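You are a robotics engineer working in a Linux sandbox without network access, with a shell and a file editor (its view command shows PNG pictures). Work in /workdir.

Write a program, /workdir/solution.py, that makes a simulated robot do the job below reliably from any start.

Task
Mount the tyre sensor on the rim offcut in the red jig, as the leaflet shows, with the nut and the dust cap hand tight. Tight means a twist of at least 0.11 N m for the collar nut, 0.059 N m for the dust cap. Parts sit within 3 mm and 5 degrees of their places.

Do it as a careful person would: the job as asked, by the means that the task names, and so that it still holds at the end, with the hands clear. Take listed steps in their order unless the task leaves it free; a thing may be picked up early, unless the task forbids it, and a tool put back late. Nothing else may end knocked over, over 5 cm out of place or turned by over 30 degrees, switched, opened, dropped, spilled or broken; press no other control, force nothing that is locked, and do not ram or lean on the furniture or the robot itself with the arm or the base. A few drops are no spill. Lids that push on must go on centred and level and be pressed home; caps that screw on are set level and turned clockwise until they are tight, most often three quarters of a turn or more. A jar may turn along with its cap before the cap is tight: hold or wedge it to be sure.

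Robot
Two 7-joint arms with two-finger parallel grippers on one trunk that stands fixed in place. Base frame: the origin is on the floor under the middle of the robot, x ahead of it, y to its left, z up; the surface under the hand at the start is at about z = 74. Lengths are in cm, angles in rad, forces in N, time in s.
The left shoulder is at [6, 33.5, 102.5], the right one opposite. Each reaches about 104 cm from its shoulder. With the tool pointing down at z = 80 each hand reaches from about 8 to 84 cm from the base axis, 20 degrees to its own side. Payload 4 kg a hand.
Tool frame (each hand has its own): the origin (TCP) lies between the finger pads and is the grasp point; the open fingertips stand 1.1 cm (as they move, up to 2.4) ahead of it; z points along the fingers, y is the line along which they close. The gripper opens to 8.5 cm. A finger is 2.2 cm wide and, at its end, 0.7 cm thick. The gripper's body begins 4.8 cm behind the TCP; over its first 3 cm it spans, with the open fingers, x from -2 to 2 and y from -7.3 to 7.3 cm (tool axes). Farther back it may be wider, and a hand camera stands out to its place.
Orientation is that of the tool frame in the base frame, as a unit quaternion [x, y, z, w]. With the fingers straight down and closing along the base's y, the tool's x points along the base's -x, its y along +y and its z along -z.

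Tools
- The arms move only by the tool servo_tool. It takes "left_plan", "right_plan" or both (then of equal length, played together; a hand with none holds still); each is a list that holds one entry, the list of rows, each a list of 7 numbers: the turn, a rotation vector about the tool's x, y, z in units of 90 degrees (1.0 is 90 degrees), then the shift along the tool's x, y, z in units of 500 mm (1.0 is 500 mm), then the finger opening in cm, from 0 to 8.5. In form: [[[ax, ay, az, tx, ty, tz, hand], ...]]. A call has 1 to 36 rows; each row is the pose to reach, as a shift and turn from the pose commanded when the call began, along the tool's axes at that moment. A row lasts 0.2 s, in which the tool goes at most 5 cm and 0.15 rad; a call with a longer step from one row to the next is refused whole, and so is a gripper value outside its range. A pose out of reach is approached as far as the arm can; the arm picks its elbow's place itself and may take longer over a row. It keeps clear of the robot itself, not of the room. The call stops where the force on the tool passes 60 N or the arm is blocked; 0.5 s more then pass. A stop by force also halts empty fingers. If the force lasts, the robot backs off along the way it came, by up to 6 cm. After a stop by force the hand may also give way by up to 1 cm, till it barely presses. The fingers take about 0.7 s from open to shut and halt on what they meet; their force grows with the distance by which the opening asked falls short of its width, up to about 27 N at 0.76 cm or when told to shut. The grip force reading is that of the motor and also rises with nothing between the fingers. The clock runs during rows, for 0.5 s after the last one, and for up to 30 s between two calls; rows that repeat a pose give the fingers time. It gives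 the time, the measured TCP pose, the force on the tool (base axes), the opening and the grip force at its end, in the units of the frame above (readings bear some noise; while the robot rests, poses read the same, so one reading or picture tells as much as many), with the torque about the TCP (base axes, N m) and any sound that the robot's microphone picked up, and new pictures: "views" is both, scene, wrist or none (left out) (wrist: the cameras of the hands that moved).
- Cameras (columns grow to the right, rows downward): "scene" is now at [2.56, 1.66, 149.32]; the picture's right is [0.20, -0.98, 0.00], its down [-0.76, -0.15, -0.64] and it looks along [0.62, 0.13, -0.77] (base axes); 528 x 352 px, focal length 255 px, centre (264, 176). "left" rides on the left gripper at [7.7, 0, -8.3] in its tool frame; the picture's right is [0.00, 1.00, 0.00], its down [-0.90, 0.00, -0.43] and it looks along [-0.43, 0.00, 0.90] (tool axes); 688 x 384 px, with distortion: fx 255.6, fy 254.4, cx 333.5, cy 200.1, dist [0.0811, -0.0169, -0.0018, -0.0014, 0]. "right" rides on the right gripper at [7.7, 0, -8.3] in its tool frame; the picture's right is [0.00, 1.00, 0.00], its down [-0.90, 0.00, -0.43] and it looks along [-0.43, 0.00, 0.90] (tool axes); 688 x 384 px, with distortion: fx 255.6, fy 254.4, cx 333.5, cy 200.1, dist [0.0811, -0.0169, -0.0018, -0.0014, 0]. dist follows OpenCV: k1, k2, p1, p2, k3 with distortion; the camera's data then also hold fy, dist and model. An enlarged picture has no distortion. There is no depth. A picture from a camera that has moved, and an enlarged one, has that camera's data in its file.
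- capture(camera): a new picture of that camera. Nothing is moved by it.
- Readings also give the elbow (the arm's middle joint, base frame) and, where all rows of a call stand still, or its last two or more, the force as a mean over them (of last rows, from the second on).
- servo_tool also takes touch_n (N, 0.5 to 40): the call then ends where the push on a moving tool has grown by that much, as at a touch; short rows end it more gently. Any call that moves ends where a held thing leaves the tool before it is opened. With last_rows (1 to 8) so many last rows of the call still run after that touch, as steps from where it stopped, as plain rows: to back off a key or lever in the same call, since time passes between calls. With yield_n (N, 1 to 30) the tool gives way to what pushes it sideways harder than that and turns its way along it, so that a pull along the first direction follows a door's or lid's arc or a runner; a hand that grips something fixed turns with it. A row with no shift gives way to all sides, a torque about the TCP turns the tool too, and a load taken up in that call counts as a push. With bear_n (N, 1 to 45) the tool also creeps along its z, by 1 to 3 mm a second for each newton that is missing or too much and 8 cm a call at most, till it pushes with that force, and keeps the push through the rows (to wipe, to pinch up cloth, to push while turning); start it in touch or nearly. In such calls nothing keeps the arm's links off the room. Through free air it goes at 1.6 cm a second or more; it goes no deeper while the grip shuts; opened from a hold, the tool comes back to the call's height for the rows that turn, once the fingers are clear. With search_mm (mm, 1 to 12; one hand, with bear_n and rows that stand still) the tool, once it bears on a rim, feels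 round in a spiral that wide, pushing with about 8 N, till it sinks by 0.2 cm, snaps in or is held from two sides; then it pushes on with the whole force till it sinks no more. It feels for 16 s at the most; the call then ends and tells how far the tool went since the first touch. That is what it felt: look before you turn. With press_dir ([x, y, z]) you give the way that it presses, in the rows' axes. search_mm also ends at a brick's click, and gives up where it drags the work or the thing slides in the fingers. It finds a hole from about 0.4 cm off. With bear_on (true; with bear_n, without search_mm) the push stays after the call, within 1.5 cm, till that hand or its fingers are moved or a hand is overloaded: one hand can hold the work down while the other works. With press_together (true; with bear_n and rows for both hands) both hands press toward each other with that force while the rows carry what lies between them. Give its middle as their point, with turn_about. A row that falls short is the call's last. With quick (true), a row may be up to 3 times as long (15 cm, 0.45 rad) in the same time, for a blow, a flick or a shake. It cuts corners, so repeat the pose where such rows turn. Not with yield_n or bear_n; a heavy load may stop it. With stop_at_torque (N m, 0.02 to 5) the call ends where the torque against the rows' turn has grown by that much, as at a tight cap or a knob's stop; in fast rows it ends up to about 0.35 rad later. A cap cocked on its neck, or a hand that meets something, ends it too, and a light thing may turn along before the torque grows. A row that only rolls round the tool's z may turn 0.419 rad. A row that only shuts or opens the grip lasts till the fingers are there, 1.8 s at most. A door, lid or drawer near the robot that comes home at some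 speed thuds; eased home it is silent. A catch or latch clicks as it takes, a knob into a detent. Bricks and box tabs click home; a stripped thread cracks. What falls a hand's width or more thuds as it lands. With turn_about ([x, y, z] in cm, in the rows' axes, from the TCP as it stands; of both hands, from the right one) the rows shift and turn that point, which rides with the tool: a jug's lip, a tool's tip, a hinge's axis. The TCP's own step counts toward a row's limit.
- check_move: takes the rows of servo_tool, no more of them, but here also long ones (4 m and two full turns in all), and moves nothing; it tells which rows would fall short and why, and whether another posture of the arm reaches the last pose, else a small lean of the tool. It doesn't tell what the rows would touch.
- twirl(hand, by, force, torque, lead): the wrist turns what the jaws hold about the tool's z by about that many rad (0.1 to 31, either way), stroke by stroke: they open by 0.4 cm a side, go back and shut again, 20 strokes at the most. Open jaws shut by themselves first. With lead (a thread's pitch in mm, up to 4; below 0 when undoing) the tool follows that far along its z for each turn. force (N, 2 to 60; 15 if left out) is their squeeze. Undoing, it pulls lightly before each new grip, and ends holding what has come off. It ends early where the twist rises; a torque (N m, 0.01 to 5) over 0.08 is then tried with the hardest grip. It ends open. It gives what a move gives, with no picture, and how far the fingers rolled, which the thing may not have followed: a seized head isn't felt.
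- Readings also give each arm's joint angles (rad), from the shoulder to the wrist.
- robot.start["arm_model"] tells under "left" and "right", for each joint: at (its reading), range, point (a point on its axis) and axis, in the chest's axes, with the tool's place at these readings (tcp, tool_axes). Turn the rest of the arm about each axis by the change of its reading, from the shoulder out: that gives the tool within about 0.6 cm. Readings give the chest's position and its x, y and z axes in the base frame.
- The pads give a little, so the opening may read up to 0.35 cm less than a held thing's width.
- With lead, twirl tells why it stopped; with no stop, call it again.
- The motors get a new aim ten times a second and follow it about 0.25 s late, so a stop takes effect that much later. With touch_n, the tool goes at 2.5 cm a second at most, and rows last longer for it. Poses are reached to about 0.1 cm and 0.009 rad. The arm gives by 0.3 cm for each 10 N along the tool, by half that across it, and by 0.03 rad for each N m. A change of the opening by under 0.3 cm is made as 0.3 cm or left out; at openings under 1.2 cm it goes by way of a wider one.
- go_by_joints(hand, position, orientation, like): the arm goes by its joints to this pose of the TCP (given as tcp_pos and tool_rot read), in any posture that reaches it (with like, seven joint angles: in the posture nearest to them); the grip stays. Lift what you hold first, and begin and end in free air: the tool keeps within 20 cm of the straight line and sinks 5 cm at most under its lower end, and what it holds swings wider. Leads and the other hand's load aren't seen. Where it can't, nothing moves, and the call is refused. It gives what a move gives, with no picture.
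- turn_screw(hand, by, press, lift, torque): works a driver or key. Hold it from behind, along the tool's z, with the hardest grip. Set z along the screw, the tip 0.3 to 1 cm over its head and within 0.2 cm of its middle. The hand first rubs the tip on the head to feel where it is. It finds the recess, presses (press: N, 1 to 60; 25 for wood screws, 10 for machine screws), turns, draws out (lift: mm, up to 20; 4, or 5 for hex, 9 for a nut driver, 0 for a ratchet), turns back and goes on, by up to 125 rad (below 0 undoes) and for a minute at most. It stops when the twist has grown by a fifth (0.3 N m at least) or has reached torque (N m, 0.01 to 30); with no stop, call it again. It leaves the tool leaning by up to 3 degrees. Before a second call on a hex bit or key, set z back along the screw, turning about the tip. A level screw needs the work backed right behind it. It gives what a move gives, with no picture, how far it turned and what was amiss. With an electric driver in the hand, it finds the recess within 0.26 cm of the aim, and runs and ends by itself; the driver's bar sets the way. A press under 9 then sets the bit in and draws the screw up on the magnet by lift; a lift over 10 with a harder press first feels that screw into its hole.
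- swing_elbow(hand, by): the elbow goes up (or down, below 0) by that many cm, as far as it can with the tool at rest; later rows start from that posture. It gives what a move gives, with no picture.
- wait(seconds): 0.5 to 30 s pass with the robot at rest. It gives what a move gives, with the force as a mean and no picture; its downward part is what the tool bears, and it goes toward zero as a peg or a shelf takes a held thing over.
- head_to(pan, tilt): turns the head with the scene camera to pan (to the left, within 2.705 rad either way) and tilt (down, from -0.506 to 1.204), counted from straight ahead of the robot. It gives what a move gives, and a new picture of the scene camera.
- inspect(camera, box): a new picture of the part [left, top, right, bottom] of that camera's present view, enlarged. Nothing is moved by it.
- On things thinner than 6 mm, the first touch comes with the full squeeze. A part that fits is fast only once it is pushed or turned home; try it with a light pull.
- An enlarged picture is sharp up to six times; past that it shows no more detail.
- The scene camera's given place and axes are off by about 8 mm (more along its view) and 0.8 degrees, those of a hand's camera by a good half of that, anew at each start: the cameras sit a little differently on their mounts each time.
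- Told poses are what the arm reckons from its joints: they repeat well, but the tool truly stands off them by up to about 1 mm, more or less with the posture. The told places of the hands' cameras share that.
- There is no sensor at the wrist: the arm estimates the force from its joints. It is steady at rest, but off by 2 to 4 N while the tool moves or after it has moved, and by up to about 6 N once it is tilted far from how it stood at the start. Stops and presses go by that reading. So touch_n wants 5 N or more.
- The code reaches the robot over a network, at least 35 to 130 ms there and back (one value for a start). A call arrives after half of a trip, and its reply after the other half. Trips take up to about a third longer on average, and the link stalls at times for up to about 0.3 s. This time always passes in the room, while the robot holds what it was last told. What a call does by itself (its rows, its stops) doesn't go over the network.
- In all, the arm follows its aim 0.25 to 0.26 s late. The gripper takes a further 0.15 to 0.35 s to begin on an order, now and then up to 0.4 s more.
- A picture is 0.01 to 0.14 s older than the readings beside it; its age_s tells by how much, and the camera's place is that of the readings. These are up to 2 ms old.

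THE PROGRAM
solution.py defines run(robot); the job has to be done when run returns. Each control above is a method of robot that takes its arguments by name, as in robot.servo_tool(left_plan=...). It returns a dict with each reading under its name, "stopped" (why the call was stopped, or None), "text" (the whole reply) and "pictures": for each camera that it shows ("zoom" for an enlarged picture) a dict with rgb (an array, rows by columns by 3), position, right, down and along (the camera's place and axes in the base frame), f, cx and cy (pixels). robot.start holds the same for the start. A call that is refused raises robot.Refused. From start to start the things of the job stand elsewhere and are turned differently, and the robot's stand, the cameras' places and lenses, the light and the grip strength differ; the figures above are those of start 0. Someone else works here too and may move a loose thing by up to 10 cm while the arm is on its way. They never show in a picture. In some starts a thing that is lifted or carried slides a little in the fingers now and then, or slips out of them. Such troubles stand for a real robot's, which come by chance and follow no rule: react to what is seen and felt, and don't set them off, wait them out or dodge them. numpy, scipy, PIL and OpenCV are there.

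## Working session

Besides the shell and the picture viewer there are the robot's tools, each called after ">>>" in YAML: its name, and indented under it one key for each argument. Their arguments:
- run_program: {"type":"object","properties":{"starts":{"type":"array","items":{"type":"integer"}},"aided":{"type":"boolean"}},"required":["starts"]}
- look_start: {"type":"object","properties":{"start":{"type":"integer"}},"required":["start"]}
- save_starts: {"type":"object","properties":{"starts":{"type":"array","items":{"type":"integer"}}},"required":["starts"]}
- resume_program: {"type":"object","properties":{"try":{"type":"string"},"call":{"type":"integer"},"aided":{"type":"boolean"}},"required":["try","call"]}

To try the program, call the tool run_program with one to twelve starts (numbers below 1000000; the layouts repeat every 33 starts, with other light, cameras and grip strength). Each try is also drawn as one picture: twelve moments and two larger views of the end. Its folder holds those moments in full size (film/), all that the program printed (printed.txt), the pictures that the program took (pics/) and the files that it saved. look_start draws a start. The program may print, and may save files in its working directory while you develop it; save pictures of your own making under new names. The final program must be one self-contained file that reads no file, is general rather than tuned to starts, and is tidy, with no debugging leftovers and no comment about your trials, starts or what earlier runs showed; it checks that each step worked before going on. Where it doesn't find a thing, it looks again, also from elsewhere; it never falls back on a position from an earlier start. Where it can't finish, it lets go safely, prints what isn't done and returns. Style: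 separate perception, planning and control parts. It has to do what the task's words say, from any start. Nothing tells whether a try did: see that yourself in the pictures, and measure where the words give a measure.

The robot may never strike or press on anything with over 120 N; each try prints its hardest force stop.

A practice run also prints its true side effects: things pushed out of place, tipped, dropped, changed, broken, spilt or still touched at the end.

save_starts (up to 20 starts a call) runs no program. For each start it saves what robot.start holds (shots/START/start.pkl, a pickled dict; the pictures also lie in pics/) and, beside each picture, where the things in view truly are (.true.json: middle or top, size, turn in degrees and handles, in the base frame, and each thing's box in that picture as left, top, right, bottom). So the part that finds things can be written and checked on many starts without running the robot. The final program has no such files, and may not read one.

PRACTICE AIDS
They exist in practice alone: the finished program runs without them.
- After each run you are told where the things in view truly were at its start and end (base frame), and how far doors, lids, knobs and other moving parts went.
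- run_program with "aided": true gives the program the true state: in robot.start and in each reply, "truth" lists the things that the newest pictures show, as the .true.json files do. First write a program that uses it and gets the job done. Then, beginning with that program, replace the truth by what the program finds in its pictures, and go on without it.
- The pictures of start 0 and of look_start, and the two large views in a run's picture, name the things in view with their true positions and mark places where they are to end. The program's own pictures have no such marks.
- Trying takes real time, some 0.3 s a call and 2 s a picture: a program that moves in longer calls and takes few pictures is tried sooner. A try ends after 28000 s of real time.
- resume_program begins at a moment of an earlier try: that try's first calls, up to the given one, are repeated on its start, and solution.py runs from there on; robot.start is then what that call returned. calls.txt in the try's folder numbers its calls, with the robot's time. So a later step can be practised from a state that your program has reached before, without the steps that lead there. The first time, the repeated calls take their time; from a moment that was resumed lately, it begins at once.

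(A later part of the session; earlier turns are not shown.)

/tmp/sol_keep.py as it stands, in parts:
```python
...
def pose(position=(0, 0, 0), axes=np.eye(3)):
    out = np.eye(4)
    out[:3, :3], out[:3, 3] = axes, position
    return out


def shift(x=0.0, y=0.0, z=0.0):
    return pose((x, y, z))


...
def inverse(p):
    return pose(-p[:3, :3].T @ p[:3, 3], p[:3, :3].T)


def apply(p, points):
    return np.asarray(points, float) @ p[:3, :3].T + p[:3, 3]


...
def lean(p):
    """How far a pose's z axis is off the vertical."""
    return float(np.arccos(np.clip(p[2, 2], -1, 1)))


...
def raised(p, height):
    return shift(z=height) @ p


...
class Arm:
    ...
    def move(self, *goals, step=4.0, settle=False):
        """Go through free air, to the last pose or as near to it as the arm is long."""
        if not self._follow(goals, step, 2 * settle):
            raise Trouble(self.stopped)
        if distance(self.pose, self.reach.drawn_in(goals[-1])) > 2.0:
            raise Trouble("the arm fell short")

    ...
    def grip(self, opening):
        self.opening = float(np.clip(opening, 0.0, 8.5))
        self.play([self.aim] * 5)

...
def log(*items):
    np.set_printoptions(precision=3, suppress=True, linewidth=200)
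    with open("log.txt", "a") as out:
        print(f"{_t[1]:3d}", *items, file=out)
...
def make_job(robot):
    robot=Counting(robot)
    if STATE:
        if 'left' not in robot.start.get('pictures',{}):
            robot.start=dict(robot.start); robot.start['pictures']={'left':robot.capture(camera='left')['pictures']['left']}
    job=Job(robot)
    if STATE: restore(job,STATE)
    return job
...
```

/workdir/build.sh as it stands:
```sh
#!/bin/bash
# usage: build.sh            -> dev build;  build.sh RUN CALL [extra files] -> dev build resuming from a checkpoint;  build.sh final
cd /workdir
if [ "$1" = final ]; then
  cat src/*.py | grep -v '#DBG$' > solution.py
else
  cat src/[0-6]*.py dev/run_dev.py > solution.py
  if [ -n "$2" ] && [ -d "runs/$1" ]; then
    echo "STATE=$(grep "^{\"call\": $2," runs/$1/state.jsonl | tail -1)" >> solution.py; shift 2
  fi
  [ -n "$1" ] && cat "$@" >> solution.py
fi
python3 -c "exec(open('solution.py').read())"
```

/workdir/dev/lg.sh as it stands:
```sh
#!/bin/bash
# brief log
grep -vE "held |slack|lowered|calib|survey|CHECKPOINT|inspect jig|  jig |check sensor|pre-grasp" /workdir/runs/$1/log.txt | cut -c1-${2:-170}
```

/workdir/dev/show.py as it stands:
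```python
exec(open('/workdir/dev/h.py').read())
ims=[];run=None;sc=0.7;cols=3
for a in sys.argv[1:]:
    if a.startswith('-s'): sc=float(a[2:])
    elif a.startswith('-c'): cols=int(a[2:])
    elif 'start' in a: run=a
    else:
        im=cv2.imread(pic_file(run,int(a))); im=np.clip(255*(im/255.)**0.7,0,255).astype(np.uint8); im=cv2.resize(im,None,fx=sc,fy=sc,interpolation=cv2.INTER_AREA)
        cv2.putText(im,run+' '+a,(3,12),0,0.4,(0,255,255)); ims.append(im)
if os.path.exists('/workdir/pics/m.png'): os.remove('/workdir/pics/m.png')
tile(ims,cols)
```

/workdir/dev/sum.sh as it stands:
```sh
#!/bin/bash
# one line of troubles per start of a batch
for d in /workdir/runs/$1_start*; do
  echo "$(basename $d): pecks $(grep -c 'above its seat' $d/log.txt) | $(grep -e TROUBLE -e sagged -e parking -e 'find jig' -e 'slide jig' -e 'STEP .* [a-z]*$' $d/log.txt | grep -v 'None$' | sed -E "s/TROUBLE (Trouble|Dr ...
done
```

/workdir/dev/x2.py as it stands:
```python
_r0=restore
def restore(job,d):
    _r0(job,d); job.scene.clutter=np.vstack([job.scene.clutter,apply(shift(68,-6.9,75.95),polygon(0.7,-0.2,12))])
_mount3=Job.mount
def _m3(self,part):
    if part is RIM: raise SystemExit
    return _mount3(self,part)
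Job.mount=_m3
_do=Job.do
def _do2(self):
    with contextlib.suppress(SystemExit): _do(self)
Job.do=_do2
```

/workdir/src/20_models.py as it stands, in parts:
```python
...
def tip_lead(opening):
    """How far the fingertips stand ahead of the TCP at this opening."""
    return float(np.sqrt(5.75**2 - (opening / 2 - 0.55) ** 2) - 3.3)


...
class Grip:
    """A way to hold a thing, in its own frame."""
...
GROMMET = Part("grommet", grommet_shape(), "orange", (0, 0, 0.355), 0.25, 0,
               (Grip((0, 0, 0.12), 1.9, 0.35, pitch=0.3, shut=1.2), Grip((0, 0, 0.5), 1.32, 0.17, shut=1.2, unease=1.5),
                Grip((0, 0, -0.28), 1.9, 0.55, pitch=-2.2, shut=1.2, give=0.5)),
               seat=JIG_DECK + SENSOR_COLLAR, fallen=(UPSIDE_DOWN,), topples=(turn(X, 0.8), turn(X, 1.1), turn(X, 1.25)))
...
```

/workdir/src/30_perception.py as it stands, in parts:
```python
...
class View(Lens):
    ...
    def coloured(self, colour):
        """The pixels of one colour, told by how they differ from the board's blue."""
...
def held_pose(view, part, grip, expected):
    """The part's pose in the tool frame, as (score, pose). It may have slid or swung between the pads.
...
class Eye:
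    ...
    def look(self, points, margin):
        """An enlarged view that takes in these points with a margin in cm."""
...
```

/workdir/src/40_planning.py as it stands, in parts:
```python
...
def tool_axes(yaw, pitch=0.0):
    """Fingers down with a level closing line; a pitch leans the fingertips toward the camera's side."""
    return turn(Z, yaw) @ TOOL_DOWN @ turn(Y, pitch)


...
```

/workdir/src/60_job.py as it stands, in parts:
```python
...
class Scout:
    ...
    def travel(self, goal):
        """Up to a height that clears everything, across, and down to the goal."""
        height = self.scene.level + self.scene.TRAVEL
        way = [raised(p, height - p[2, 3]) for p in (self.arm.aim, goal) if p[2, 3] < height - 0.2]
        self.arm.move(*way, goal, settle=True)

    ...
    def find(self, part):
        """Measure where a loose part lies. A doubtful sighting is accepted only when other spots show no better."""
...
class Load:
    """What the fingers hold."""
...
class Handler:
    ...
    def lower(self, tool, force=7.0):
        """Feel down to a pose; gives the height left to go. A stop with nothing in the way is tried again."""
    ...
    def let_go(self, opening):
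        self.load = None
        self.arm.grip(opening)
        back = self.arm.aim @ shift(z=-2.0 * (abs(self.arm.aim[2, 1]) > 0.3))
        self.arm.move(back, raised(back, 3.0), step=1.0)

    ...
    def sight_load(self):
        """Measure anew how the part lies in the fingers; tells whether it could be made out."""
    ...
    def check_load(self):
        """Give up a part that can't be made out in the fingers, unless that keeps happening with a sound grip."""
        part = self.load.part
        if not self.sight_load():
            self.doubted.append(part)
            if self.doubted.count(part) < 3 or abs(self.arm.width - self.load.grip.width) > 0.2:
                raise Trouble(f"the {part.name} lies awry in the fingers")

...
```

```bash
cd /workdir && dev/lg.sh 063_start171 130 | grep -v "leaning \|flat \|sagged\|candidate" | sed -n '24,60p'; grep CHECKPOINT runs/063_start171/log.txt | tr '\n' ' '; cat > dev/x1.py <<'E'
def run(robot):
    job=make_job(robot); arm=job.arm; sc=job.scene
    place=job.scout.find(GROMMET)
    mid=apply(place,GROMMET.middle)
    for tipz,ops in ((0.33,(1.25,)),(0.33,(1.05,)),(0.2,(1.2,)),(-0.05,(1.25,))):
        tool=shift(*mid[:2],sc.level+tipz)@tool_axes(2.6,0)@shift(z=-tip_lead(1.4))
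        arm.opening=2.7
        job.scout.travel(raised(tool,2.0)); log('left',job.handler.lower(tool))
        for o in ops:
            arm.grip(o); r=robot.wait(seconds=0.5); log(tipz,o,arm.width,r['left_width'],r['left_finger_force'],arm.pose[:3,3],arm.force); job.eye.look([mid],1.3)
        arm.move(raised(tool,1.5),step=0.5); job.eye.look([mid+(0,0,1)],1.8); log('lifted',arm.width)
        arm.move(raised(tool,0.1),step=0.5); arm.grip(2.7); arm.move(raised(tool,1.5),step=0.5)
E
./build.sh 063_start171 152 dev/x1.py
```

```text
195 TROUBLE Trouble('the grommet lies awry in the fingers') 1.2 [60.49 11.75 89.71]
195 parking grommet [55.    17.5   75.239  0.     0.    -0.239] [55.01  17.487 78.018  0.    -0.004  2.618]
219 taking grommet 1 [55.677 21.768 75.239  0.     0.     0.   ] [55.677 21.768 78.018 -0.     0.     3.142]
223   gripped 1.25 [-0.    -0.02  -0.01  -0.     0.    -0.002] [-1.1 -0.3  1.2]
224 placing grommet 0.86 [60.461 11.771 83.028  0.    -0.     2.49 ]
232   part above its seat by -0.53 [ 0.025 -0.038]
240   check grommet 0.44 [ 0.055 -0.289  5.325 -0.005 -0.001 -1.714]
240 TROUBLE Trouble('the grommet does not sit in its place') 2.72 [59.43 11.34 91.72]
259 taking grommet 1 [55.74  21.782 75.239  0.     0.     0.   ] [55.74  21.782 78.018  0.     0.     2.   ]
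263   gripped 1.25 [-0.    -0.034  0.019  0.     0.     0.001] [1.8 0.9 3.2]
264 placing grommet 0.89 [60.442 11.757 82.999  0.    -0.     2.773]
272   part above its seat by -0.5 [ 0.023 -0.045]
280   check grommet 0.4 [-0.048 -0.217  5.033 -0.004 -0.011 -0.286]
280 TROUBLE Trouble('the grommet does not sit in its place') 2.72 [59.51 11.38 91.79]
299 taking grommet 1 [55.786 21.905 75.239  0.     0.     0.   ] [55.786 21.905 78.018 -0.     0.     3.427]
303   gripped 1.25 [-0.001 -0.026  0.032  0.    -0.002  0.001] [0.8 0.9 3.3]
304 placing grommet 0.88 [60.474 11.738 82.987  0.001  0.001  2.488]
312   part above its seat by -0.48 [-0.003 -0.018]
320   check grommet 0.38 [-0.049 -0.188  4.981  0.008 -0.001 -1.999]
320 TROUBLE Trouble('the grommet does not sit in its place') 2.72 [59.5  11.39 91.81]
339 taking grommet 1 [55.757 21.93  75.239  0.     0.     0.   ] [55.757 21.93  78.018  0.     0.     1.714]
343   gripped 1.25 [ 0.034 -0.009 -0.008 -0.     0.006  0.003] [-0.8 -0.1  3.3]
344 placing grommet 0.89 [60.505 11.701 83.027 -0.002 -0.005  2.772]
352   part above its seat by -0.53 [0.008 0.011]
360   check grommet 0.45 [ 0.059 -0.28   5.336 -0.005 -0.006  0.   ]
360 TROUBLE Trouble('the grommet does not sit in its place') 2.72 [59.43 11.33 91.7 ]
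379 taking grommet 1 [55.776 21.976 75.239  0.     0.     0.   ] [55.776 21.976 78.018  0.     0.     2.571]
383   gripped 1.25 [ 0.001 -0.029  0.02  -0.002 -0.001 -0.002] [0.  1.1 1.8]
384 placing grommet 0.89 [60.462 11.727 82.998 -0.002  0.002  2.776]
385    !! heard: thud
392   part above its seat by -0.49 [-0.041 -0.022]
400   check grommet 0.36 [ 0.165 -0.189  4.996 -0.005  0.    -0.857]
400 TROUBLE Trouble('the grommet does not sit in its place') 2.72 [59.52 11.33 91.75]
419 taking grommet 1 [56.061 21.743 75.239  0.     0.     0.   ] [56.061 21.743 78.018  0.     0.     2.571]
423   gripped 1.25 [-0.025  0.004 -0.     0.001 -0.002 -0.002] [ 0.  -0.6  3.4]
424 placing grommet 0.88 [60.432 11.729 83.018  0.003  0.001  2.491]
432   part above its seat by -0.5 [-0.008  0.006]
 60 CHECKPOINT  77 CHECKPOINT  97 CHECKPOINT 115 CHECKPOINT 134 CHECKPOINT 151 CHECKPOINT 171 CHECKPOINT 202 CHECKPOINT 242 CHECKPOINT 282 CHECKPOINT 322 CHECKPOINT 362 CHECKPOINT 402 CHECKPOINT 442 CHECKPOINT 482 CHECKPOINT 522 CHECKPOINT Traceback (most recent call last):
  File "<string>", line 1, in <module>
    exec(open('solution.py').read())
    ~~~~^^^^^^^^^^^^^^^^^^^^^^^^^^^^
  File "<string>", line 1953
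    STATE=
          ^
SyntaxError: invalid syntax
```

```bash
cd /workdir && ./build.sh 063_start171 151 dev/x1.py
```

```text
(no output)
```

>>> resume_program:
  try: "063_start171"
  call: 151

```text
start 171: the program ran to its end; ended at 524 s after 47 calls; force stops 0; side effects: none; picture: runs/064_start171/film.png
truly, at the start (base frame, cm): valve jig middle [60.5, 11.6, 78.3], turned 61.0 degrees; upright tyre sensor middle [60.0, 29.0, 78.7], turned -90.0 degrees; sealing grommet middle [68.0, -7.0, 76.3], turned -90.0 degrees; wheel rim offcut middle [70.9, 31.0, 76.9], turned -90.0 degrees; collar nut middle [59.5, -4.1, 76.0], turned 151.0 degrees; dust cap middle [48.0, -7.4, 75.9], turned 63.0 degrees; blue parts board middle [63.0, 9.0, 75.1], turned -90.0 degrees
truly, at the end (base frame, cm): valve jig middle [60.5, 11.6, 78.3], turned 61.0 degrees; upright tyre sensor middle [60.6, 11.6, 80.5], turned -119.0 degrees; sealing grommet middle [56.0, 21.6, 75.5], turned -25.0 degrees; wheel rim offcut middle [70.9, 31.0, 76.9], turned -90.0 degrees; collar nut middle [59.5, -4.1, 76.0], turned 151.0 degrees; dust cap middle [48.0, -7.4, 75.9], turned 63.0 degrees; blue parts board middle [63.0, 9.0, 75.1], turned -90.0 degrees; valve mount leaflet middle [89.8, 9.0, 87.3], turned -90.0 degrees
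```

```bash
cd /workdir && cat runs/064_start171/log.txt | cut -c1-130; rm -f pics/m.png; python3 dev/show.py 064_start171 $(awk 'NR>3{printf "%s ",$1}' runs/064_start171/pics.txt | awk '{for(i=NF-7;i<=NF;i++)printf "%s ",$i}') -s0.5 -c4
```

```text
156   flat grommet [(179, 0.84, array([55.743, 21.723,  0.138, -0.017, -0.01 ,  0.   ]))]
157   jig 0.74 [ 0.024 -0.002  0.005  0.     0.     0.   ]
159   lowered -0.02 [0.5 0.9 3.1]
159 left -0.017222128473633802
160 0.33 1.25 1.25 1.25 0.6 [55.72 21.74 78.01] [0.5 0.4 3.3]
163 lifted 1.25
168   lowered -0.05 [0.7 0.3 3.8]
168 left -0.04722212847363494
169 0.33 1.05 1.08 1.08 0.8 [55.72 21.74 78.04] [0.  0.4 4.6]
172 lifted 1.04
177   lowered 0.02 [-0.1 -0.9  1.6]
177 left 0.02277787152635824
178 0.2 1.2 1.27 1.27 0.2 [55.76 21.71 77.92] [-0.7 -1.4  1.3]
181 lifted 1.27
186   lowered 0.03 [-0.5  0.8  3.2]
186 left 0.032777871526363356
187 -0.05 1.25 1.27 1.27 0.1 [55.73 21.79 77.7 ] [0.6 1.7 4.2]
190 lifted 1.27
```

View /workdir/pics/m.png

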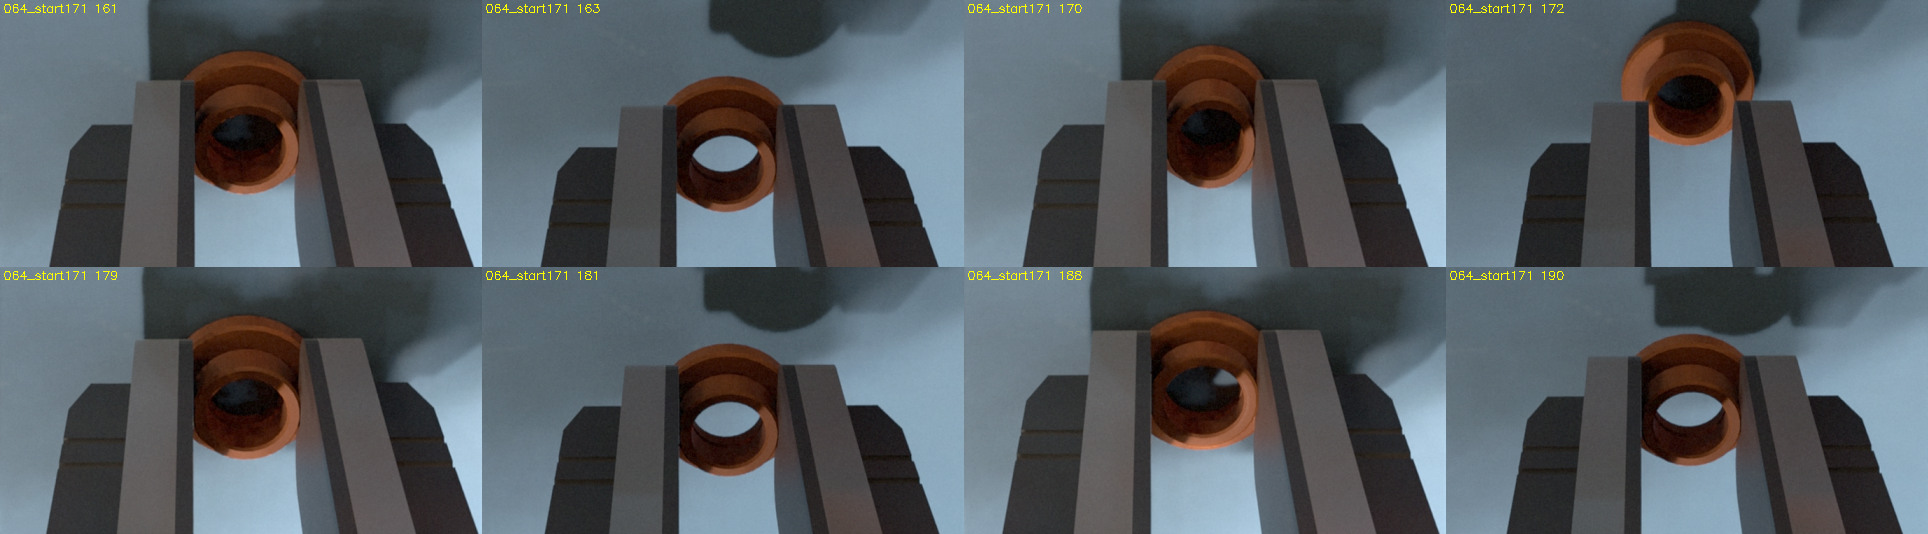

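```bash
cd /workdir && python3 - <<'E'
p='src/20_models.py'
s=open(p).read()
old='Grip((0, 0, 0.5), 1.32, 0.17, shut=1.2, unease=1.5)'
assert old in s
s=s.replace(old,'Grip((0, 0, 0.5), 1.32, 0.35, shut=1.2, unease=1.5)')
open(p,'w').write(s)
p='src/60_job.py'
s=open(p).read()
old='''        part = self.load.part
        if not self.sight_load():
            self.doubted.append(part)
            if self.doubted.count(part) < 3 or abs(self.arm.width - self.load.grip.width) > 0.2:
'''
new='''        part, grip = self.load.part, self.load.grip
        if not self.sight_load():
            self.doubted.append(part)
            sound = abs(self.arm.width - grip.width) < 0.2 < self.arm.width - grip.shut
            if self.doubted.count(part) < 3 or not sound:
'''
assert old in s
s=s.replace(old,new)
open(p,'w').write(s)
E
./build.sh 063_start171 151 dev/x2.py
```

```text
(no output)
```

>>> resume_program:
  try: "063_start171"
  call: 151

```text
start 171: the program ran to its end; ended at 1025 s after 293 calls; force stops 0; side effects: none; picture: runs/065_start171/film.png
truly, at the start (base frame, cm): valve jig middle [60.5, 11.6, 78.3], turned 61.0 degrees; upright tyre sensor middle [60.0, 29.0, 78.7], turned -90.0 degrees; sealing grommet middle [68.0, -7.0, 76.3], turned -90.0 degrees; wheel rim offcut middle [70.9, 31.0, 76.9], turned -90.0 degrees; collar nut middle [59.5, -4.1, 76.0], turned 151.0 degrees; dust cap middle [48.0, -7.4, 75.9], turned 63.0 degrees; blue parts board middle [63.0, 9.0, 75.1], turned -90.0 degrees
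truly, at the end (base frame, cm): valve jig middle [60.5, 11.6, 78.3], turned 61.0 degrees; upright tyre sensor middle [60.5, 11.6, 80.5], turned -120.0 degrees; sealing grommet middle [60.5, 11.6, 80.5], turned -145.0 degrees; wheel rim offcut middle [70.9, 31.0, 76.9], turned -90.0 degrees; collar nut middle [59.5, -4.1, 76.0], turned 151.0 degrees; dust cap middle [48.0, -7.4, 75.9], turned 63.0 degrees; blue parts board middle [63.0, 9.0, 75.1], turned -90.0 degrees; valve mount leaflet middle [89.8, 9.0, 87.3], turned -90.0 degrees
```

```bash
cd /workdir; dev/lg.sh 065_start171 170 | grep -v "leaning " | head -30; grep held runs/065_start171/log.txt | head -6
```

```text
156   flat grommet [(185, 0.86, array([55.745, 21.705,  0.028, -0.008, -0.007,  0.   ]))]
157 taking grommet 1 [55.743 21.707 75.239  0.     0.     0.   ] [55.743 21.707 77.838  0.     0.     2.57 ]
161   gripped 1.25 [-0.01   0.027 -0.008  0.004  0.001  0.001] [0.1 1.1 3.1]
162 placing grommet 0.89 [60.465 11.746 82.847  0.003 -0.003  2.488]
164     sagged 0.12 [0.011 0.065 0.479] [-0.034  0.148 -0.012]
164 TROUBLE Trouble('the grommet lies awry in the fingers') 1.2 [60.44 11.74 89.74]
164 parking grommet [55.    17.5   75.239  0.     0.     0.048] [54.987 17.497 77.847  0.003 -0.003  2.618]
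166     sagged 0.11 [-0.005  0.063  0.448] [-0.032  0.15  -0.012]
176   flat grommet [(0, 0.0, array([  0.   ,   0.   , -75.239,   0.   ,   0.   ,   0.   ]))]
184 candidate grommet 0.89 [55.813 21.622 75.828 -3.14  -0.     0.003]
188   flat grommet [(193, 0.87, array([55.766, 21.752,  0.059, -0.011, -0.015,  0.   ]))]
189 taking grommet 1 [55.761 21.756 75.239  0.     0.     0.   ] [55.761 21.756 77.838  0.     0.     2.856]
193   gripped 1.25 [-0.018  0.02  -0.002  0.     0.002 -0.003] [-0.4  0.4  4.9]
194 placing grommet 0.89 [60.461 11.749 82.84  -0.001 -0.002  2.491]
196     sagged 0.14 [-0.088  0.062  0.346] [ 0.003 -0.314  0.   ]
196 TROUBLE Trouble('the grommet lies awry in the fingers') 1.2 [60.45 11.74 89.69]
196 parking grommet [55.    17.5   75.239  0.     0.    -0.241] [54.984 17.508 77.84  -0.001 -0.002  2.618]
198     sagged 0.11 [-0.424  0.082  1.493] [-0.104 -0.3    0.014]
208   flat grommet [(0, 0.0, array([  0.   ,   0.   , -75.239,   0.   ,   0.   ,   0.   ]))]
220   flat grommet [(0, 0.0, array([  0.   ,   0.   , -75.239,   0.   ,   0.   ,   0.   ]))]
224   flat grommet [(0, 0.0, array([  0.   ,   0.   , -75.239,   0.   ,   0.   ,   0.   ]))]
225 taking grommet 1 [60.447 11.79  83.868  0.219  1.258  2.644] [61.02  13.735 85.495 -0.858  0.253  1.284]
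230 TROUBLE Dropped('a part slipped out of the fingers') 1.32 [61.12 13.81 85.47]
237   flat grommet [(0, 0.0, array([  0.   ,   0.   , -75.239,   0.   ,   0.   ,   0.   ]))]
238 taking grommet 1 [60.432 11.822 83.928  0.271  1.314  2.617] [61.086 13.821 85.455 -0.896  0.293  4.396]
243   gripped 1.2 [ 0.024 -0.033 -0.019  0.004  0.001 -0.001] [-0.3 -0.8  0.5]
244 parking grommet [55.    17.5   75.239  0.     0.     1.137] [55.017 17.481 77.857  0.003 -0.003  2.618]
247     sagged 0.11 [-0.373  0.075  1.195] [ 0.005 -0.304  0.001]
254   flat grommet [(0, 0.0, array([  0.   ,   0.   , -75.239,   0.   ,   0.   ,   0.   ]))]
266   flat grommet [(0, 0.0, array([  0.   ,   0.   , -75.239,   0.   ,   0.   ,   0.   ]))]
164     held 0.1 0.1 [-0.    0.07 -0.  ] [-0.  0.  0.]
164     held 0.11 0.07 [0.299 0.044 0.169] [ 0.006 -0.159 -0.007]
166     held 0.1 0.1 [-0.001 -0.056 -0.001] [-0. -0.  0.]
166     held 0.11 0.1 [0.199 0.062 0.125] [-0.003  0.     0.003]
196     held 0.13 0.13 [-0.004 -0.059 -0.003] [ 0.001  0.    -0.001]
196     held 0.07 0.06 [0.007 0.032 0.009] [-0.     0.002  0.   ]
```

```bash
cd /workdir && dev/lg.sh 065_start171 130 | grep -v "leaning \|flat \|sagged\|candid" | sed -n '17,60p'; rm -f pics/m.png; python3 dev/show.py 065_start171 159 164 191 196 222 227 -s0.6 -c3; grep -E "^ ?(16[0-4]|19[2-6]) " runs/065_start171/log.txt | cut -c1-150; sed -n '1,14p' runs/065_start171/calls.txt
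```

```text
276   gripped 1.27 [ 0.006  0.052 -0.022 -0.002  0.001 -0.003] [1.3 1.1 2.3]
277 parking grommet [55.    17.5   75.239  0.     0.     1.452] [55.008 17.501 77.86  -0.003 -0.     2.618]
290 taking grommet 1 [54.944 17.559 75.239  0.     0.     0.   ] [54.944 17.559 77.838  0.     0.     2.57 ]
294   gripped 1.2 [ 0.002  0.001 -0.02   0.002  0.001 -0.002] [0.8 0.6 3.8]
295 placing grommet 0.87 [60.507 11.789 82.858  0.001 -0.003  2.49 ]
297 TROUBLE Trouble('the grommet lies awry in the fingers') 1.16 [60.58 11.8  89.74]
297 parking grommet [55.    17.5   75.239  0.     0.     0.046] [54.999 17.494 77.858  0.001 -0.002  2.618]
310 taking grommet 1 [54.97  17.637 75.239  0.     0.     0.   ] [54.97  17.637 77.838  0.     0.     2.856]
314   gripped 1.2 [ 0.035 -0.028  0.029  0.002 -0.     0.002] [1.3 0.1 3.6]
315 placing grommet 0.94 [60.514 11.773 82.809  0.002 -0.001  2.486]
317 TROUBLE Trouble('the grommet lies awry in the fingers') 1.2 [60.51 11.78 89.73]
317 parking grommet [55.    17.5   75.239  0.     0.    -0.236] [55.028 17.479 77.809  0.002 -0.001  2.618]
330 taking grommet 1 [54.975 17.734 75.239  0.     0.     0.   ] [54.975 17.734 77.838 -0.     0.     3.142]
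334   gripped 1.25 [-0.034 -0.068 -0.01   0.002  0.004  0.002] [0.4 2.2 2.4]
335 placing grommet 0.89 [60.464 11.829 82.848 -0.001 -0.004  2.486]
337 TROUBLE Trouble('the grommet lies awry in the fingers') 1.2 [60.52 11.82 89.72]
337 parking grommet [55.    17.5   75.239  0.     0.    -0.521] [54.968 17.513 77.848 -0.    -0.004  2.618]
350 taking grommet 1 [54.954 17.536 75.239  0.     0.     0.   ] [54.954 17.536 77.838  0.     0.     1.999]
354   gripped 1.25 [-0.01   0.021 -0.028  0.006  0.001 -0.003] [1.2 0.7 3.2]
355 placing grommet 0.87 [60.488 11.779 82.866  0.004 -0.004  2.491]
369   part above its seat by -0.55 [0.015 0.   ]
377   check grommet 0.28 [ 0.053 -0.172  4.92  -0.005  0.005 -0.571]
377 TROUBLE Trouble('the grommet does not sit in its place') 2.72 [59.5  11.41 91.75]
384 taking grommet 0 [60.3   11.696 83.681  0.49   0.456  1.521] [60.992 11.672 85.77   0.01   0.304  3.107]
388   gripped 1.88 [ 0.003 -0.043 -0.045 -0.002 -0.001  0.003] [ 1.5 -1.4  2.9]
389 parking grommet [54.779 20.627 75.921  0.735  0.405  1.026] [55.743 20.074 77.873  0.249  0.435  2.619]
401 taking grommet 1 [54.531 20.91  75.239  0.     0.     0.   ] [54.531 20.91  77.838  0.     0.     2.571]
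405   gripped 1.16 [ 0.001 -0.034  0.03   0.002 -0.001 -0.003] [1.2 1.2 5.2]
406 placing grommet 0.94 [60.434 11.695 82.808  0.002 -0.001  2.491]
408 TROUBLE Trouble('the grommet lies awry in the fingers') 1.16 [60.44 11.68 89.69]
408 parking grommet [55.    17.5   75.239  0.     0.     0.044] [54.999 17.496 77.808  0.002 -0.     2.618]
421 taking grommet 1 [54.496 20.914 75.239  0.     0.     0.   ] [54.496 20.914 77.838  0.     0.     2.856]
425   gripped 1.2 [-0.022 -0.031 -0.02  -0.002  0.002 -0.001] [-0.5 -1.   3.5]
426 placing grommet 0.87 [60.403 11.738 82.858 -0.003 -0.001  2.489]
435   part above its seat by -0.12 [ 0.052 -0.069]
443   check grommet 0.74 [-0.01   0.049  5.006  0.005  0.005 -1.428]
443 STEP fit the grommet None
160   lowered -0.0 [-0.1  1.3  2.9]
161   gripped 1.25 [-0.01   0.027 -0.008  0.004  0.001  0.001] [0.1 1.1 3.1]
162 placing grommet 0.89 [60.465 11.746 82.847  0.003 -0.003  2.488]
164     held 0.1 0.1 [-0.    0.07 -0.  ] [-0.  0.  0.]
164     held 0.11 0.07 [0.299 0.044 0.169] [ 0.006 -0.159 -0.007]
164     sagged 0.12 [0.011 0.065 0.479] [-0.034  0.148 -0.012]
164 TROUBLE Trouble('the grommet lies awry in the fingers') 1.2 [60.44 11.74 89.74]
164 parking grommet [55.    17.5   75.239  0.     0.     0.048] [54.987 17.497 77.847  0.003 -0.003  2.618]
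192   lowered -0.03 [-0.5  0.4  4.2]
193   gripped 1.25 [-0.018  0.02  -0.002  0.     0.002 -0.003] [-0.4  0.4  4.9]
194 placing grommet 0.89 [60.461 11.749 82.84  -0.001 -0.002  2.491]
196     held 0.13 0.13 [-0.004 -0.059 -0.003] [ 0.001  0.    -0.001]
196     held 0.07 0.06 [0.007 0.032 0.009] [-0.     0.002  0.   ]
196     sagged 0.14 [-0.088  0.062  0.346] [ 0.003 -0.314  0.   ]
196 TROUBLE Trouble('the grommet lies awry in the fingers') 1.2 [60.45 11.74 89.69]
196 parking grommet [55.    17.5   75.239  0.     0.    -0.241] [54.984 17.508 77.84  -0.001 -0.002  2.618]
1 1.7 s servo_tool
2 12.7 s go_by_joints
3 13.9 s servo_tool
4 14.0 s capture
5 16.2 s inspect
6 16.3 s inspect
7 16.4 s inspect
8 16.5 s inspect
9 16.7 s inspect
10 16.8 s inspect
11 19.2 s servo_tool
12 19.3 s inspect
13 23.5 s servo_tool
14 23.6 s inspectTraceback (most recent call last):
  File "/workdir/dev/show.py", line 8, in <module>
    im=cv2.imread(pic_file(run,int(a))); im=np.clip(255*(im/255.)**0.7,0,255).astype(np.uint8); im=cv2.resize(im,None,fx=sc,fy=sc,interpolation=cv2.INTER_AREA)
                  ~~~~~~~~^^^^^^^^^^^^
  File "<string>", line 30, in pic_file
ValueError: 227 is not in list
```

```bash
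cd /workdir && cat > dev/x1.py <<'E'
import dataclasses
def run(robot):
    job=make_job(robot); arm=job.arm; sc=job.scene; h=job.handler
    for shut,depth in [(1.3,0.35),(1.25,0.35),(1.15,0.35),(1.3,0.5),(1.2,0.5),(0.8,0.17)]*3:
        try:
            place=job.scout.find(GROMMET)
            if lean(place)>0.4: log('fell over'); return
            grip=dataclasses.replace(GROMMET.grips[1],shut=shut,depth=depth,give=0.5)
            grasp=inverse(place)@shift(*apply(place,grip.point))@tool_axes(2.6,0)@shift(z=depth-tip_lead(1.32))
            tool=place@grasp
            arm.opening=2.7; job.scout.travel(raised(tool,2.0)); h.lower(tool); arm.grip(shut); w=arm.width
            h.load=Load(GROMMET,grip,inverse(arm.pose)@place)
            arm.move(raised(tool,2.5),step=0.5); a=job.eye.look([apply(arm.pose@h.load.held,(0,0,.3))],1.3).coloured('orange').mean()
            arm.move(raised(tool,6),raised(tool,2.5),raised(tool,6),raised(tool,2.5),settle=True); v=job.eye.look([apply(arm.pose@h.load.held,(0,0,.3))],1.3)
            log('RESULT',shut,depth,w,arm.width,round(float(a),2),round(float(v.coloured('orange').mean()),2),round(held_pose(v,GROMMET,grip,h.load.held)[0],2))
            arm.move(raised(tool,0.1),step=0.5); h.let_go(2.7)
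        except Trouble as e: log('T',e); h.let_go(2.7)
E
./build.sh 063_start171 151 dev/x1.py
```

```text
(no output)
```

>>> resume_program:
  try: "063_start171"
  call: 151

```text
start 171: the program ran to its end; ended at 860 s after 272 calls; force stops 0; side effects: none; picture: runs/066_start171/film.png
truly, at the start (base frame, cm): valve jig middle [60.5, 11.6, 78.3], turned 61.0 degrees; upright tyre sensor middle [60.0, 29.0, 78.7], turned -90.0 degrees; sealing grommet middle [68.0, -7.0, 76.3], turned -90.0 degrees; wheel rim offcut middle [70.9, 31.0, 76.9], turned -90.0 degrees; collar nut middle [59.5, -4.1, 76.0], turned 151.0 degrees; dust cap middle [48.0, -7.4, 75.9], turned 63.0 degrees; blue parts board middle [63.0, 9.0, 75.1], turned -90.0 degrees
truly, at the end (base frame, cm): valve jig middle [60.5, 11.6, 78.3], turned 61.0 degrees; upright tyre sensor middle [60.6, 11.6, 80.5], turned -119.0 degrees; sealing grommet middle [56.7, 22.0, 75.5], turned -31.0 degrees; wheel rim offcut middle [70.9, 31.0, 76.9], turned -90.0 degrees; collar nut middle [59.5, -4.1, 76.0], turned 151.0 degrees; dust cap middle [48.0, -7.4, 75.9], turned 63.0 degrees; blue parts board middle [63.0, 9.0, 75.1], turned -90.0 degrees; valve mount leaflet middle [89.8, 9.0, 87.3], turned -90.0 degrees
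```

```bash
cd /workdir; grep -E "RESULT|fell| T " runs/066_start171/log.txt
```

```text
164 RESULT 1.3 0.35 1.32 1.32 0.05 0.04 0.2
179 RESULT 1.25 0.35 1.25 1.2 0.04 0.04 0.19
194 RESULT 1.15 0.35 1.16 1.12 0.05 0.05 0.53
209 RESULT 1.3 0.5 1.32 1.32 0.05 0.05 0.59
224 RESULT 1.2 0.5 1.25 1.25 0.04 0.03 0.18
239 RESULT 0.8 0.17 0.8 0.8 0.02 0.02 0.46
254 RESULT 1.3 0.35 1.27 1.27 0.05 0.05 0.63
269 RESULT 1.25 0.35 1.27 1.27 0.05 0.05 0.47
284 RESULT 1.15 0.35 1.2 1.2 0.04 0.04 0.18
299 RESULT 1.3 0.5 1.27 1.27 0.04 0.05 0.18
314 RESULT 1.2 0.5 1.2 1.2 0.04 0.05 0.56
329 RESULT 0.8 0.17 0.84 0.84 0.05 0.05 0.55
344 RESULT 1.3 0.35 1.32 1.32 0.04 0.04 0.62
359 RESULT 1.25 0.35 1.25 1.25 0.04 0.04 0.77
374 RESULT 1.15 0.35 1.2 1.16 0.04 0.04 0.21
389 RESULT 1.3 0.5 1.36 1.36 0.05 0.05 0.51
404 RESULT 1.2 0.5 1.16 1.16 0.04 0.04 0.62
419 RESULT 0.8 0.17 0.8 0.8 0.02 0.02 0.41
```

```bash
cd /workdir && ./build.sh
```

```text
(no output)
```

>>> run_program:
  starts: [173,174,175,176,177,178,179,180,181,182,183,184]

```text
start 173: the program ran to its end; ended at 610 s after 189 calls; force stops 0; side effects: none; picture: runs/067_start173/film.png
truly, at the start (base frame, cm): valve jig middle [67.4, 9.8, 78.3], turned -133.0 degrees; upright tyre sensor middle [60.0, 29.0, 78.7], turned -90.0 degrees; sealing grommet middle [68.0, -7.0, 76.3], turned -90.0 degrees; wheel rim offcut middle [70.9, 31.0, 76.9], turned -90.0 degrees; collar nut middle [68.6, -13.2, 76.0], turned 24.0 degrees; dust cap middle [53.9, 25.0, 75.9], turned -2.0 degrees; blue parts board middle [63.0, 9.0, 75.1], turned -90.0 degrees
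truly, at the end (base frame, cm): valve jig middle [67.4, 9.9, 78.3], turned -133.0 degrees; upright tyre sensor middle [67.4, 9.9, 80.5], turned 46.0 degrees; sealing grommet middle [67.4, 9.9, 80.5], turned 7.0 degrees; wheel rim offcut middle [67.8, 9.6, 81.4], turned -134.0 degrees; collar nut middle [67.4, 9.9, 81.8], turned 10.0 degrees; dust cap middle [67.4, 9.9, 83.9], turned -21.0 degrees; blue parts board middle [63.0, 9.0, 75.1], turned -90.0 degrees; valve mount leaflet middle [89.8, 9.0, 87.3], turned -90.0 degrees

start 174: the program ran to its end; ended at 686 s after 252 calls; force stops 0; side effects: none; picture: runs/067_start174/film.png
truly, at the start (base frame, cm): valve jig middle [61.5, 12.6, 78.3], turned -119.0 degrees; upright tyre sensor middle [60.0, 29.0, 78.7], turned -90.0 degrees; sealing grommet middle [68.0, -7.0, 76.3], turned -90.0 degrees; wheel rim offcut middle [70.9, 31.0, 76.9], turned -90.0 degrees; collar nut middle [63.0, -14.0, 76.4], turned -90.0 degrees; dust cap middle [54.0, 2.4, 75.9], turned -168.0 degrees; blue parts board middle [63.0, 9.0, 75.1], turned -90.0 degrees
truly, at the end (base frame, cm): valve jig middle [61.4, 12.6, 78.3], turned -119.0 degrees; upright tyre sensor middle [61.3, 12.6, 80.5], turned -120.0 degrees; sealing grommet middle [61.4, 12.6, 80.5], turned -157.0 degrees; wheel rim offcut middle [61.7, 12.4, 81.4], turned -119.0 degrees; collar nut middle [61.4, 12.6, 81.8], turned -87.0 degrees; dust cap middle [61.4, 12.6, 83.9], turned -158.0 degrees; blue parts board middle [63.0, 9.0, 75.1], turned -90.0 degrees; valve mount leaflet middle [89.8, 9.0, 87.3], turned -90.0 degrees

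start 175: the program ran to its end; ended at 570 s after 190 calls; force stops 0; side effects: none; picture: runs/067_start175/film.png
truly, at the start (base frame, cm): valve jig middle [69.9, 4.7, 78.3], turned 152.0 degrees; upright tyre sensor middle [60.0, 24.0, 78.7], turned -90.0 degrees; sealing grommet middle [68.0, -12.0, 76.3], turned -90.0 degrees; wheel rim offcut middle [70.9, 26.0, 76.9], turned -90.0 degrees; collar nut middle [59.2, -15.3, 76.0], turned -40.0 degrees; dust cap middle [47.3, -15.1, 75.9], turned -40.0 degrees; blue parts board middle [63.0, 4.0, 75.1], turned -90.0 degrees; valve mount leaflet middle [89.8, 4.0, 87.3], turned -90.0 degrees
truly, at the end (base frame, cm): valve jig middle [69.9, 4.7, 78.3], turned 152.0 degrees; upright tyre sensor middle [69.9, 4.7, 80.5], turned -29.0 degrees; wheel rim offcut middle [69.7, 4.4, 81.4], turned 151.0 degrees; collar nut middle [69.9, 4.7, 81.8], turned -38.0 degrees; dust cap middle [69.9, 4.7, 83.9], turned -19.0 degrees; blue parts board middle [63.0, 4.0, 75.1], turned -90.0 degrees; valve mount leaflet middle [89.8, 4.0, 87.3], turned -90.0 degrees

start 176: the program ran to its end; ended at 645 s after 214 calls; force stops 0; side effects: none; picture: runs/067_start176/film.png
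truly, at the start (base frame, cm): valve jig middle [66.3, 11.1, 78.3], turned 57.0 degrees; upright tyre sensor middle [60.0, 29.0, 78.7], turned -90.0 degrees; sealing grommet middle [68.0, -7.0, 76.3], turned -90.0 degrees; wheel rim offcut middle [70.9, 31.0, 76.9], turned -90.0 degrees; collar nut middle [59.3, -12.4, 76.0], turned 61.0 degrees; dust cap middle [55.0, 22.6, 75.9], turned 16.0 degrees; blue parts board middle [63.0, 9.0, 75.1], turned -90.0 degrees
truly, at the end (base frame, cm): valve jig middle [66.3, 11.1, 78.3], turned 57.0 degrees; upright tyre sensor middle [66.3, 11.2, 80.5], turned 56.0 degrees; sealing grommet middle [66.3, 11.2, 80.5], turned 15.0 degrees; wheel rim offcut middle [66.0, 11.4, 81.4], turned 56.0 degrees; collar nut middle [66.3, 11.2, 81.8], turned 26.0 degrees; dust cap middle [66.3, 11.2, 83.9], turned 7.0 degrees; blue parts board middle [63.0, 9.0, 75.1], turned -90.0 degrees; valve mount leaflet middle [89.8, 9.0, 87.3], turned -90.0 degrees

start 177: the program ran to its end; ended at 615 s after 202 calls; force stops 0; side effects: none; picture: runs/067_start177/film.png
truly, at the start (base frame, cm): valve jig middle [70.3, -0.7, 78.3], turned -113.0 degrees; upright tyre sensor middle [65.0, 19.0, 78.7], turned -90.0 degrees; sealing grommet middle [73.0, -17.0, 76.3], turned -90.0 degrees; wheel rim offcut middle [75.9, 21.0, 76.9], turned -90.0 degrees; collar nut middle [66.0, -23.1, 76.0], turned 83.0 degrees; dust cap middle [62.7, 9.1, 75.9], turned -77.0 degrees
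truly, at the end (base frame, cm): valve jig middle [68.5, 0.2, 78.3], turned -112.0 degrees; upright tyre sensor middle [68.5, 0.3, 80.5], turned -112.0 degrees; sealing grommet middle [68.6, 0.3, 80.5], turned -130.0 degrees; wheel rim offcut middle [68.9, 0.1, 81.4], turned -112.0 degrees; collar nut middle [68.5, 0.3, 81.8], turned -59.0 degrees; dust cap middle [68.5, 0.3, 83.9], turned -75.0 degrees; blue parts board middle [68.0, -1.0, 75.1], turned -90.0 degrees; valve mount leaflet middle [94.8, -1.0, 87.3], turned -90.0 degrees

start 178: the program ran to its end; ended at 610 s after 196 calls; force stops 0; side effects: none; picture: runs/067_start178/film.png
truly, at the start (base frame, cm): valve jig middle [72.1, 3.9, 78.3], turned 121.0 degrees; upright tyre sensor middle [60.0, 29.0, 78.7], turned -90.0 degrees; sealing grommet middle [68.0, -7.0, 76.3], turned -90.0 degrees; wheel rim offcut middle [70.9, 31.0, 76.9], turned -90.0 degrees; collar nut middle [63.0, -14.0, 76.4], turned -90.0 degrees; dust cap middle [52.4, 17.0, 75.9], turned -63.0 degrees; blue parts board middle [63.0, 9.0, 75.1], turned -90.0 degrees
truly, at the end (base frame, cm): valve jig middle [70.6, 4.7, 78.3], turned 122.0 degrees; upright tyre sensor middle [70.6, 4.6, 80.5], turned -59.0 degrees; sealing grommet middle [70.6, 4.7, 80.5], turned -95.0 degrees; wheel rim offcut middle [70.3, 4.4, 81.4], turned 122.0 degrees; collar nut middle [70.6, 4.6, 81.8], turned -86.0 degrees; dust cap middle [70.6, 4.6, 83.9], turned -74.0 degrees; blue parts board middle [63.0, 9.0, 75.1], turned -90.0 degrees; valve mount leaflet middle [89.8, 9.0, 87.3], turned -90.0 degrees

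start 179: the program ran to its end; ended at 635 s after 213 calls; force stops 0; side effects: none; picture: runs/067_start179/film.png
truly, at the start (base frame, cm): valve jig middle [70.2, 10.6, 78.3], turned 105.0 degrees; upright tyre sensor middle [60.0, 29.0, 78.7], turned -90.0 degrees; sealing grommet middle [68.0, -7.0, 76.3], turned -90.0 degrees; wheel rim offcut middle [70.9, 31.0, 76.9], turned -90.0 degrees; collar nut middle [63.0, -14.0, 76.4], turned -90.0 degrees; dust cap middle [49.7, 2.4, 75.9], turned 179.0 degrees; blue parts board middle [63.0, 9.0, 75.1], turned -90.0 degrees
truly, at the end (base frame, cm): valve jig middle [70.2, 10.7, 78.3], turned 105.0 degrees; upright tyre sensor middle [70.2, 10.7, 80.5], turned -75.0 degrees; sealing grommet middle [70.2, 10.7, 80.5], turned -114.0 degrees; wheel rim offcut middle [69.8, 10.6, 81.4], turned 105.0 degrees; collar nut middle [70.2, 10.7, 81.8], turned -106.0 degrees; dust cap middle [70.2, 10.7, 83.9], turned -158.0 degrees; blue parts board middle [63.0, 9.0, 75.1], turned -90.0 degrees; valve mount leaflet middle [89.8, 9.0, 87.3], turned -90.0 degrees

start 180: the program ran to its end; ended at 741 s after 303 calls; force stops 0; side effects: none; picture: runs/067_start180/film.png
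truly, at the start (base frame, cm): valve jig middle [60.4, 13.4, 78.3], turned -77.0 degrees; upright tyre sensor middle [60.0, 29.0, 78.7], turned -90.0 degrees; sealing grommet middle [68.0, -7.0, 76.3], turned -90.0 degrees; wheel rim offcut middle [70.9, 31.0, 76.9], turned -90.0 degrees; collar nut middle [63.0, -14.0, 76.4], turned -90.0 degrees; dust cap middle [50.1, 20.4, 75.9], turned -127.0 degrees; blue parts board middle [63.0, 9.0, 75.1], turned -90.0 degrees
truly, at the end (base frame, cm): valve jig middle [60.4, 13.5, 78.3], turned -78.0 degrees; upright tyre sensor middle [60.4, 13.6, 80.5], turned -78.0 degrees; sealing grommet middle [60.5, 13.6, 80.5], turned -121.0 degrees; wheel rim offcut middle [60.9, 13.7, 81.4], turned -78.0 degrees; collar nut middle [60.5, 13.6, 81.8], turned -76.0 degrees; dust cap middle [60.5, 13.6, 83.9], turned -125.0 degrees; blue parts board middle [63.0, 9.0, 75.1], turned -90.0 degrees; valve mount leaflet middle [89.8, 9.0, 87.3], turned -90.0 degrees

start 181: the program ran to its end; ended at 586 s after 184 calls; force stops 0; side effects: none; picture: runs/067_start181/film.png
truly, at the start (base frame, cm): valve jig middle [68.8, 11.9, 78.3], turned 96.0 degrees; upright tyre sensor middle [65.0, 34.0, 78.7], turned -90.0 degrees; sealing grommet middle [73.0, -2.0, 76.3], turned -90.0 degrees; wheel rim offcut middle [75.9, 36.0, 76.9], turned -90.0 degrees; collar nut middle [68.0, -9.0, 76.4], turned -90.0 degrees; dust cap middle [53.0, 4.0, 75.9], turned -47.0 degrees; blue parts board middle [68.0, 14.0, 75.1], turned -90.0 degrees
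truly, at the end (base frame, cm): valve jig middle [68.8, 11.9, 78.3], turned 96.0 degrees; upright tyre sensor middle [68.8, 12.0, 80.5], turned -85.0 degrees; sealing grommet middle [68.8, 11.9, 80.5], turned -99.0 degrees; wheel rim offcut middle [68.4, 11.9, 81.4], turned 95.0 degrees; collar nut middle [68.8, 12.0, 81.8], turned -86.0 degrees; dust cap middle [68.8, 12.0, 83.9], turned -29.0 degrees; blue parts board middle [68.0, 14.0, 75.1], turned -90.0 degrees; valve mount leaflet middle [94.9, 25.5, 87.3], turned -90.0 degrees

start 182: the program ran to its end; ended at 656 s after 248 calls; force stops 0; side effects: none; picture: runs/067_start182/film.png
truly, at the start (base frame, cm): valve jig middle [60.0, 11.9, 78.3], turned 87.0 degrees; upright tyre sensor middle [60.0, 29.0, 78.7], turned -90.0 degrees; sealing grommet middle [68.0, -7.0, 76.3], turned -90.0 degrees; wheel rim offcut middle [70.9, 31.0, 76.9], turned -90.0 degrees; collar nut middle [63.0, -14.0, 76.4], turned -90.0 degrees; dust cap middle [53.3, 14.0, 75.9], turned 140.0 degrees; blue parts board middle [63.0, 9.0, 75.1], turned -90.0 degrees
truly, at the end (base frame, cm): valve jig middle [59.9, 11.9, 78.3], turned 88.0 degrees; upright tyre sensor middle [59.9, 11.9, 80.5], turned -93.0 degrees; sealing grommet middle [59.9, 11.9, 80.5], turned -134.0 degrees; wheel rim offcut middle [59.5, 11.9, 81.4], turned 87.0 degrees; collar nut middle [59.9, 11.9, 81.8], turned -102.0 degrees; dust cap middle [59.9, 11.9, 83.9], turned 128.0 degrees; blue parts board middle [63.0, 9.0, 75.1], turned -90.0 degrees; valve mount leaflet middle [89.8, 9.0, 87.3], turned -90.0 degrees

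start 183: the program ran to its end; ended at 595 s after 188 calls; force stops 0; side effects: none; picture: runs/067_start183/film.png
truly, at the start (base frame, cm): valve jig middle [68.6, 1.9, 78.3], turned 176.0 degrees; upright tyre sensor middle [65.0, 29.0, 78.7], turned -90.0 degrees; sealing grommet middle [73.0, -7.0, 76.3], turned -90.0 degrees; wheel rim offcut middle [75.9, 31.0, 76.9], turned -90.0 degrees; collar nut middle [68.0, -14.0, 76.4], turned -90.0 degrees; dust cap middle [61.8, -14.6, 75.9], turned -73.0 degrees; blue parts board middle [68.0, 9.0, 75.1], turned -90.0 degrees; valve mount leaflet middle [94.8, 9.0, 87.3], turned -90.0 degrees
truly, at the end (base frame, cm): valve jig middle [68.6, 1.9, 78.3], turned 175.0 degrees; upright tyre sensor middle [68.6, 1.9, 80.5], turned -5.0 degrees; sealing grommet middle [68.6, 1.9, 80.5], turned -67.0 degrees; wheel rim offcut middle [68.6, 1.5, 81.4], turned 175.0 degrees; collar nut middle [68.6, 1.9, 81.8], turned -119.0 degrees; dust cap middle [68.6, 1.9, 83.9], turned -61.0 degrees; blue parts board middle [68.0, 9.0, 75.1], turned -90.0 degrees; valve mount leaflet middle [94.8, 9.0, 87.3], turned -90.0 degrees

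start 184: the program ran to its end; ended at 608 s after 205 calls; force stops 0; side effects: none; picture: runs/067_start184/film.png
truly, at the start (base frame, cm): valve jig middle [60.6, -6.4, 78.3], turned 85.0 degrees; upright tyre sensor middle [60.0, 19.0, 78.7], turned -90.0 degrees; sealing grommet middle [68.0, -17.0, 76.3], turned -90.0 degrees; wheel rim offcut middle [70.9, 21.0, 76.9], turned -90.0 degrees; collar nut middle [73.3, -23.3, 76.0], turned -73.0 degrees; dust cap middle [50.0, -3.9, 75.9], turned -50.0 degrees; blue parts board middle [63.0, -1.0, 75.1], turned -90.0 degrees
truly, at the end (base frame, cm): valve jig middle [60.6, -6.4, 78.3], turned 85.0 degrees; upright tyre sensor middle [60.6, -6.4, 80.5], turned -95.0 degrees; sealing grommet middle [60.6, -6.4, 80.5], turned -135.0 degrees; wheel rim offcut middle [60.2, -6.3, 81.4], turned 85.0 degrees; collar nut middle [60.6, -6.4, 81.8], turned -71.0 degrees; dust cap middle [60.6, -6.4, 83.9], turned -47.0 degrees; blue parts board middle [63.0, -1.0, 75.1], turned -90.0 degrees; valve mount leaflet middle [90.1, 2.8, 87.3], turned -90.0 degrees
```

```bash
cd /workdir; dev/sum.sh 067 | cut -c1-190; for d in runs/067_start*; do awk -v d=$d '/taking grommet/{g=$4; want=1} want&&/gripped/{printf "%s g%s %s; ", substr(d,15), g, $3; want=0}' $d/log.txt; done
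```

```text
067_start173: pecks 5 | 
067_start174: pecks 23 | 
067_start175: pecks 5 | 
067_start176: pecks 9 |  73 ('slip') 1.12 ;186 sagged 0.28 ;189 sagged 0.36 ;
067_start177: pecks 5 |  21 slide jig ; 64 ('the fingers did not close on the grommet') 1.36 ;
067_start178: pecks 7 |  21 slide jig ;
067_start179: pecks 13 | 
067_start180: pecks 25 |  36 sagged 0.56 ;152 ('slip') 0.11 ;203 ('slip') 0.0 ;
067_start181: pecks 5 | 
067_start182: pecks 22 | 
067_start183: pecks 5 | 
067_start184: pecks 11 | 
173 g0 1.84; 174 g0 1.84; 175 g0 1.82; 176 g0 1.8; 176 g0 1.88; 177 g0 1.36; 177 g0 1.88; 178 g0 1.8; 179 g0 1.79; 180 g0 1.82; 181 g0 1.89; 182 g0 1.84; 183 g0 1.88; 184 g0 1.84; 
```

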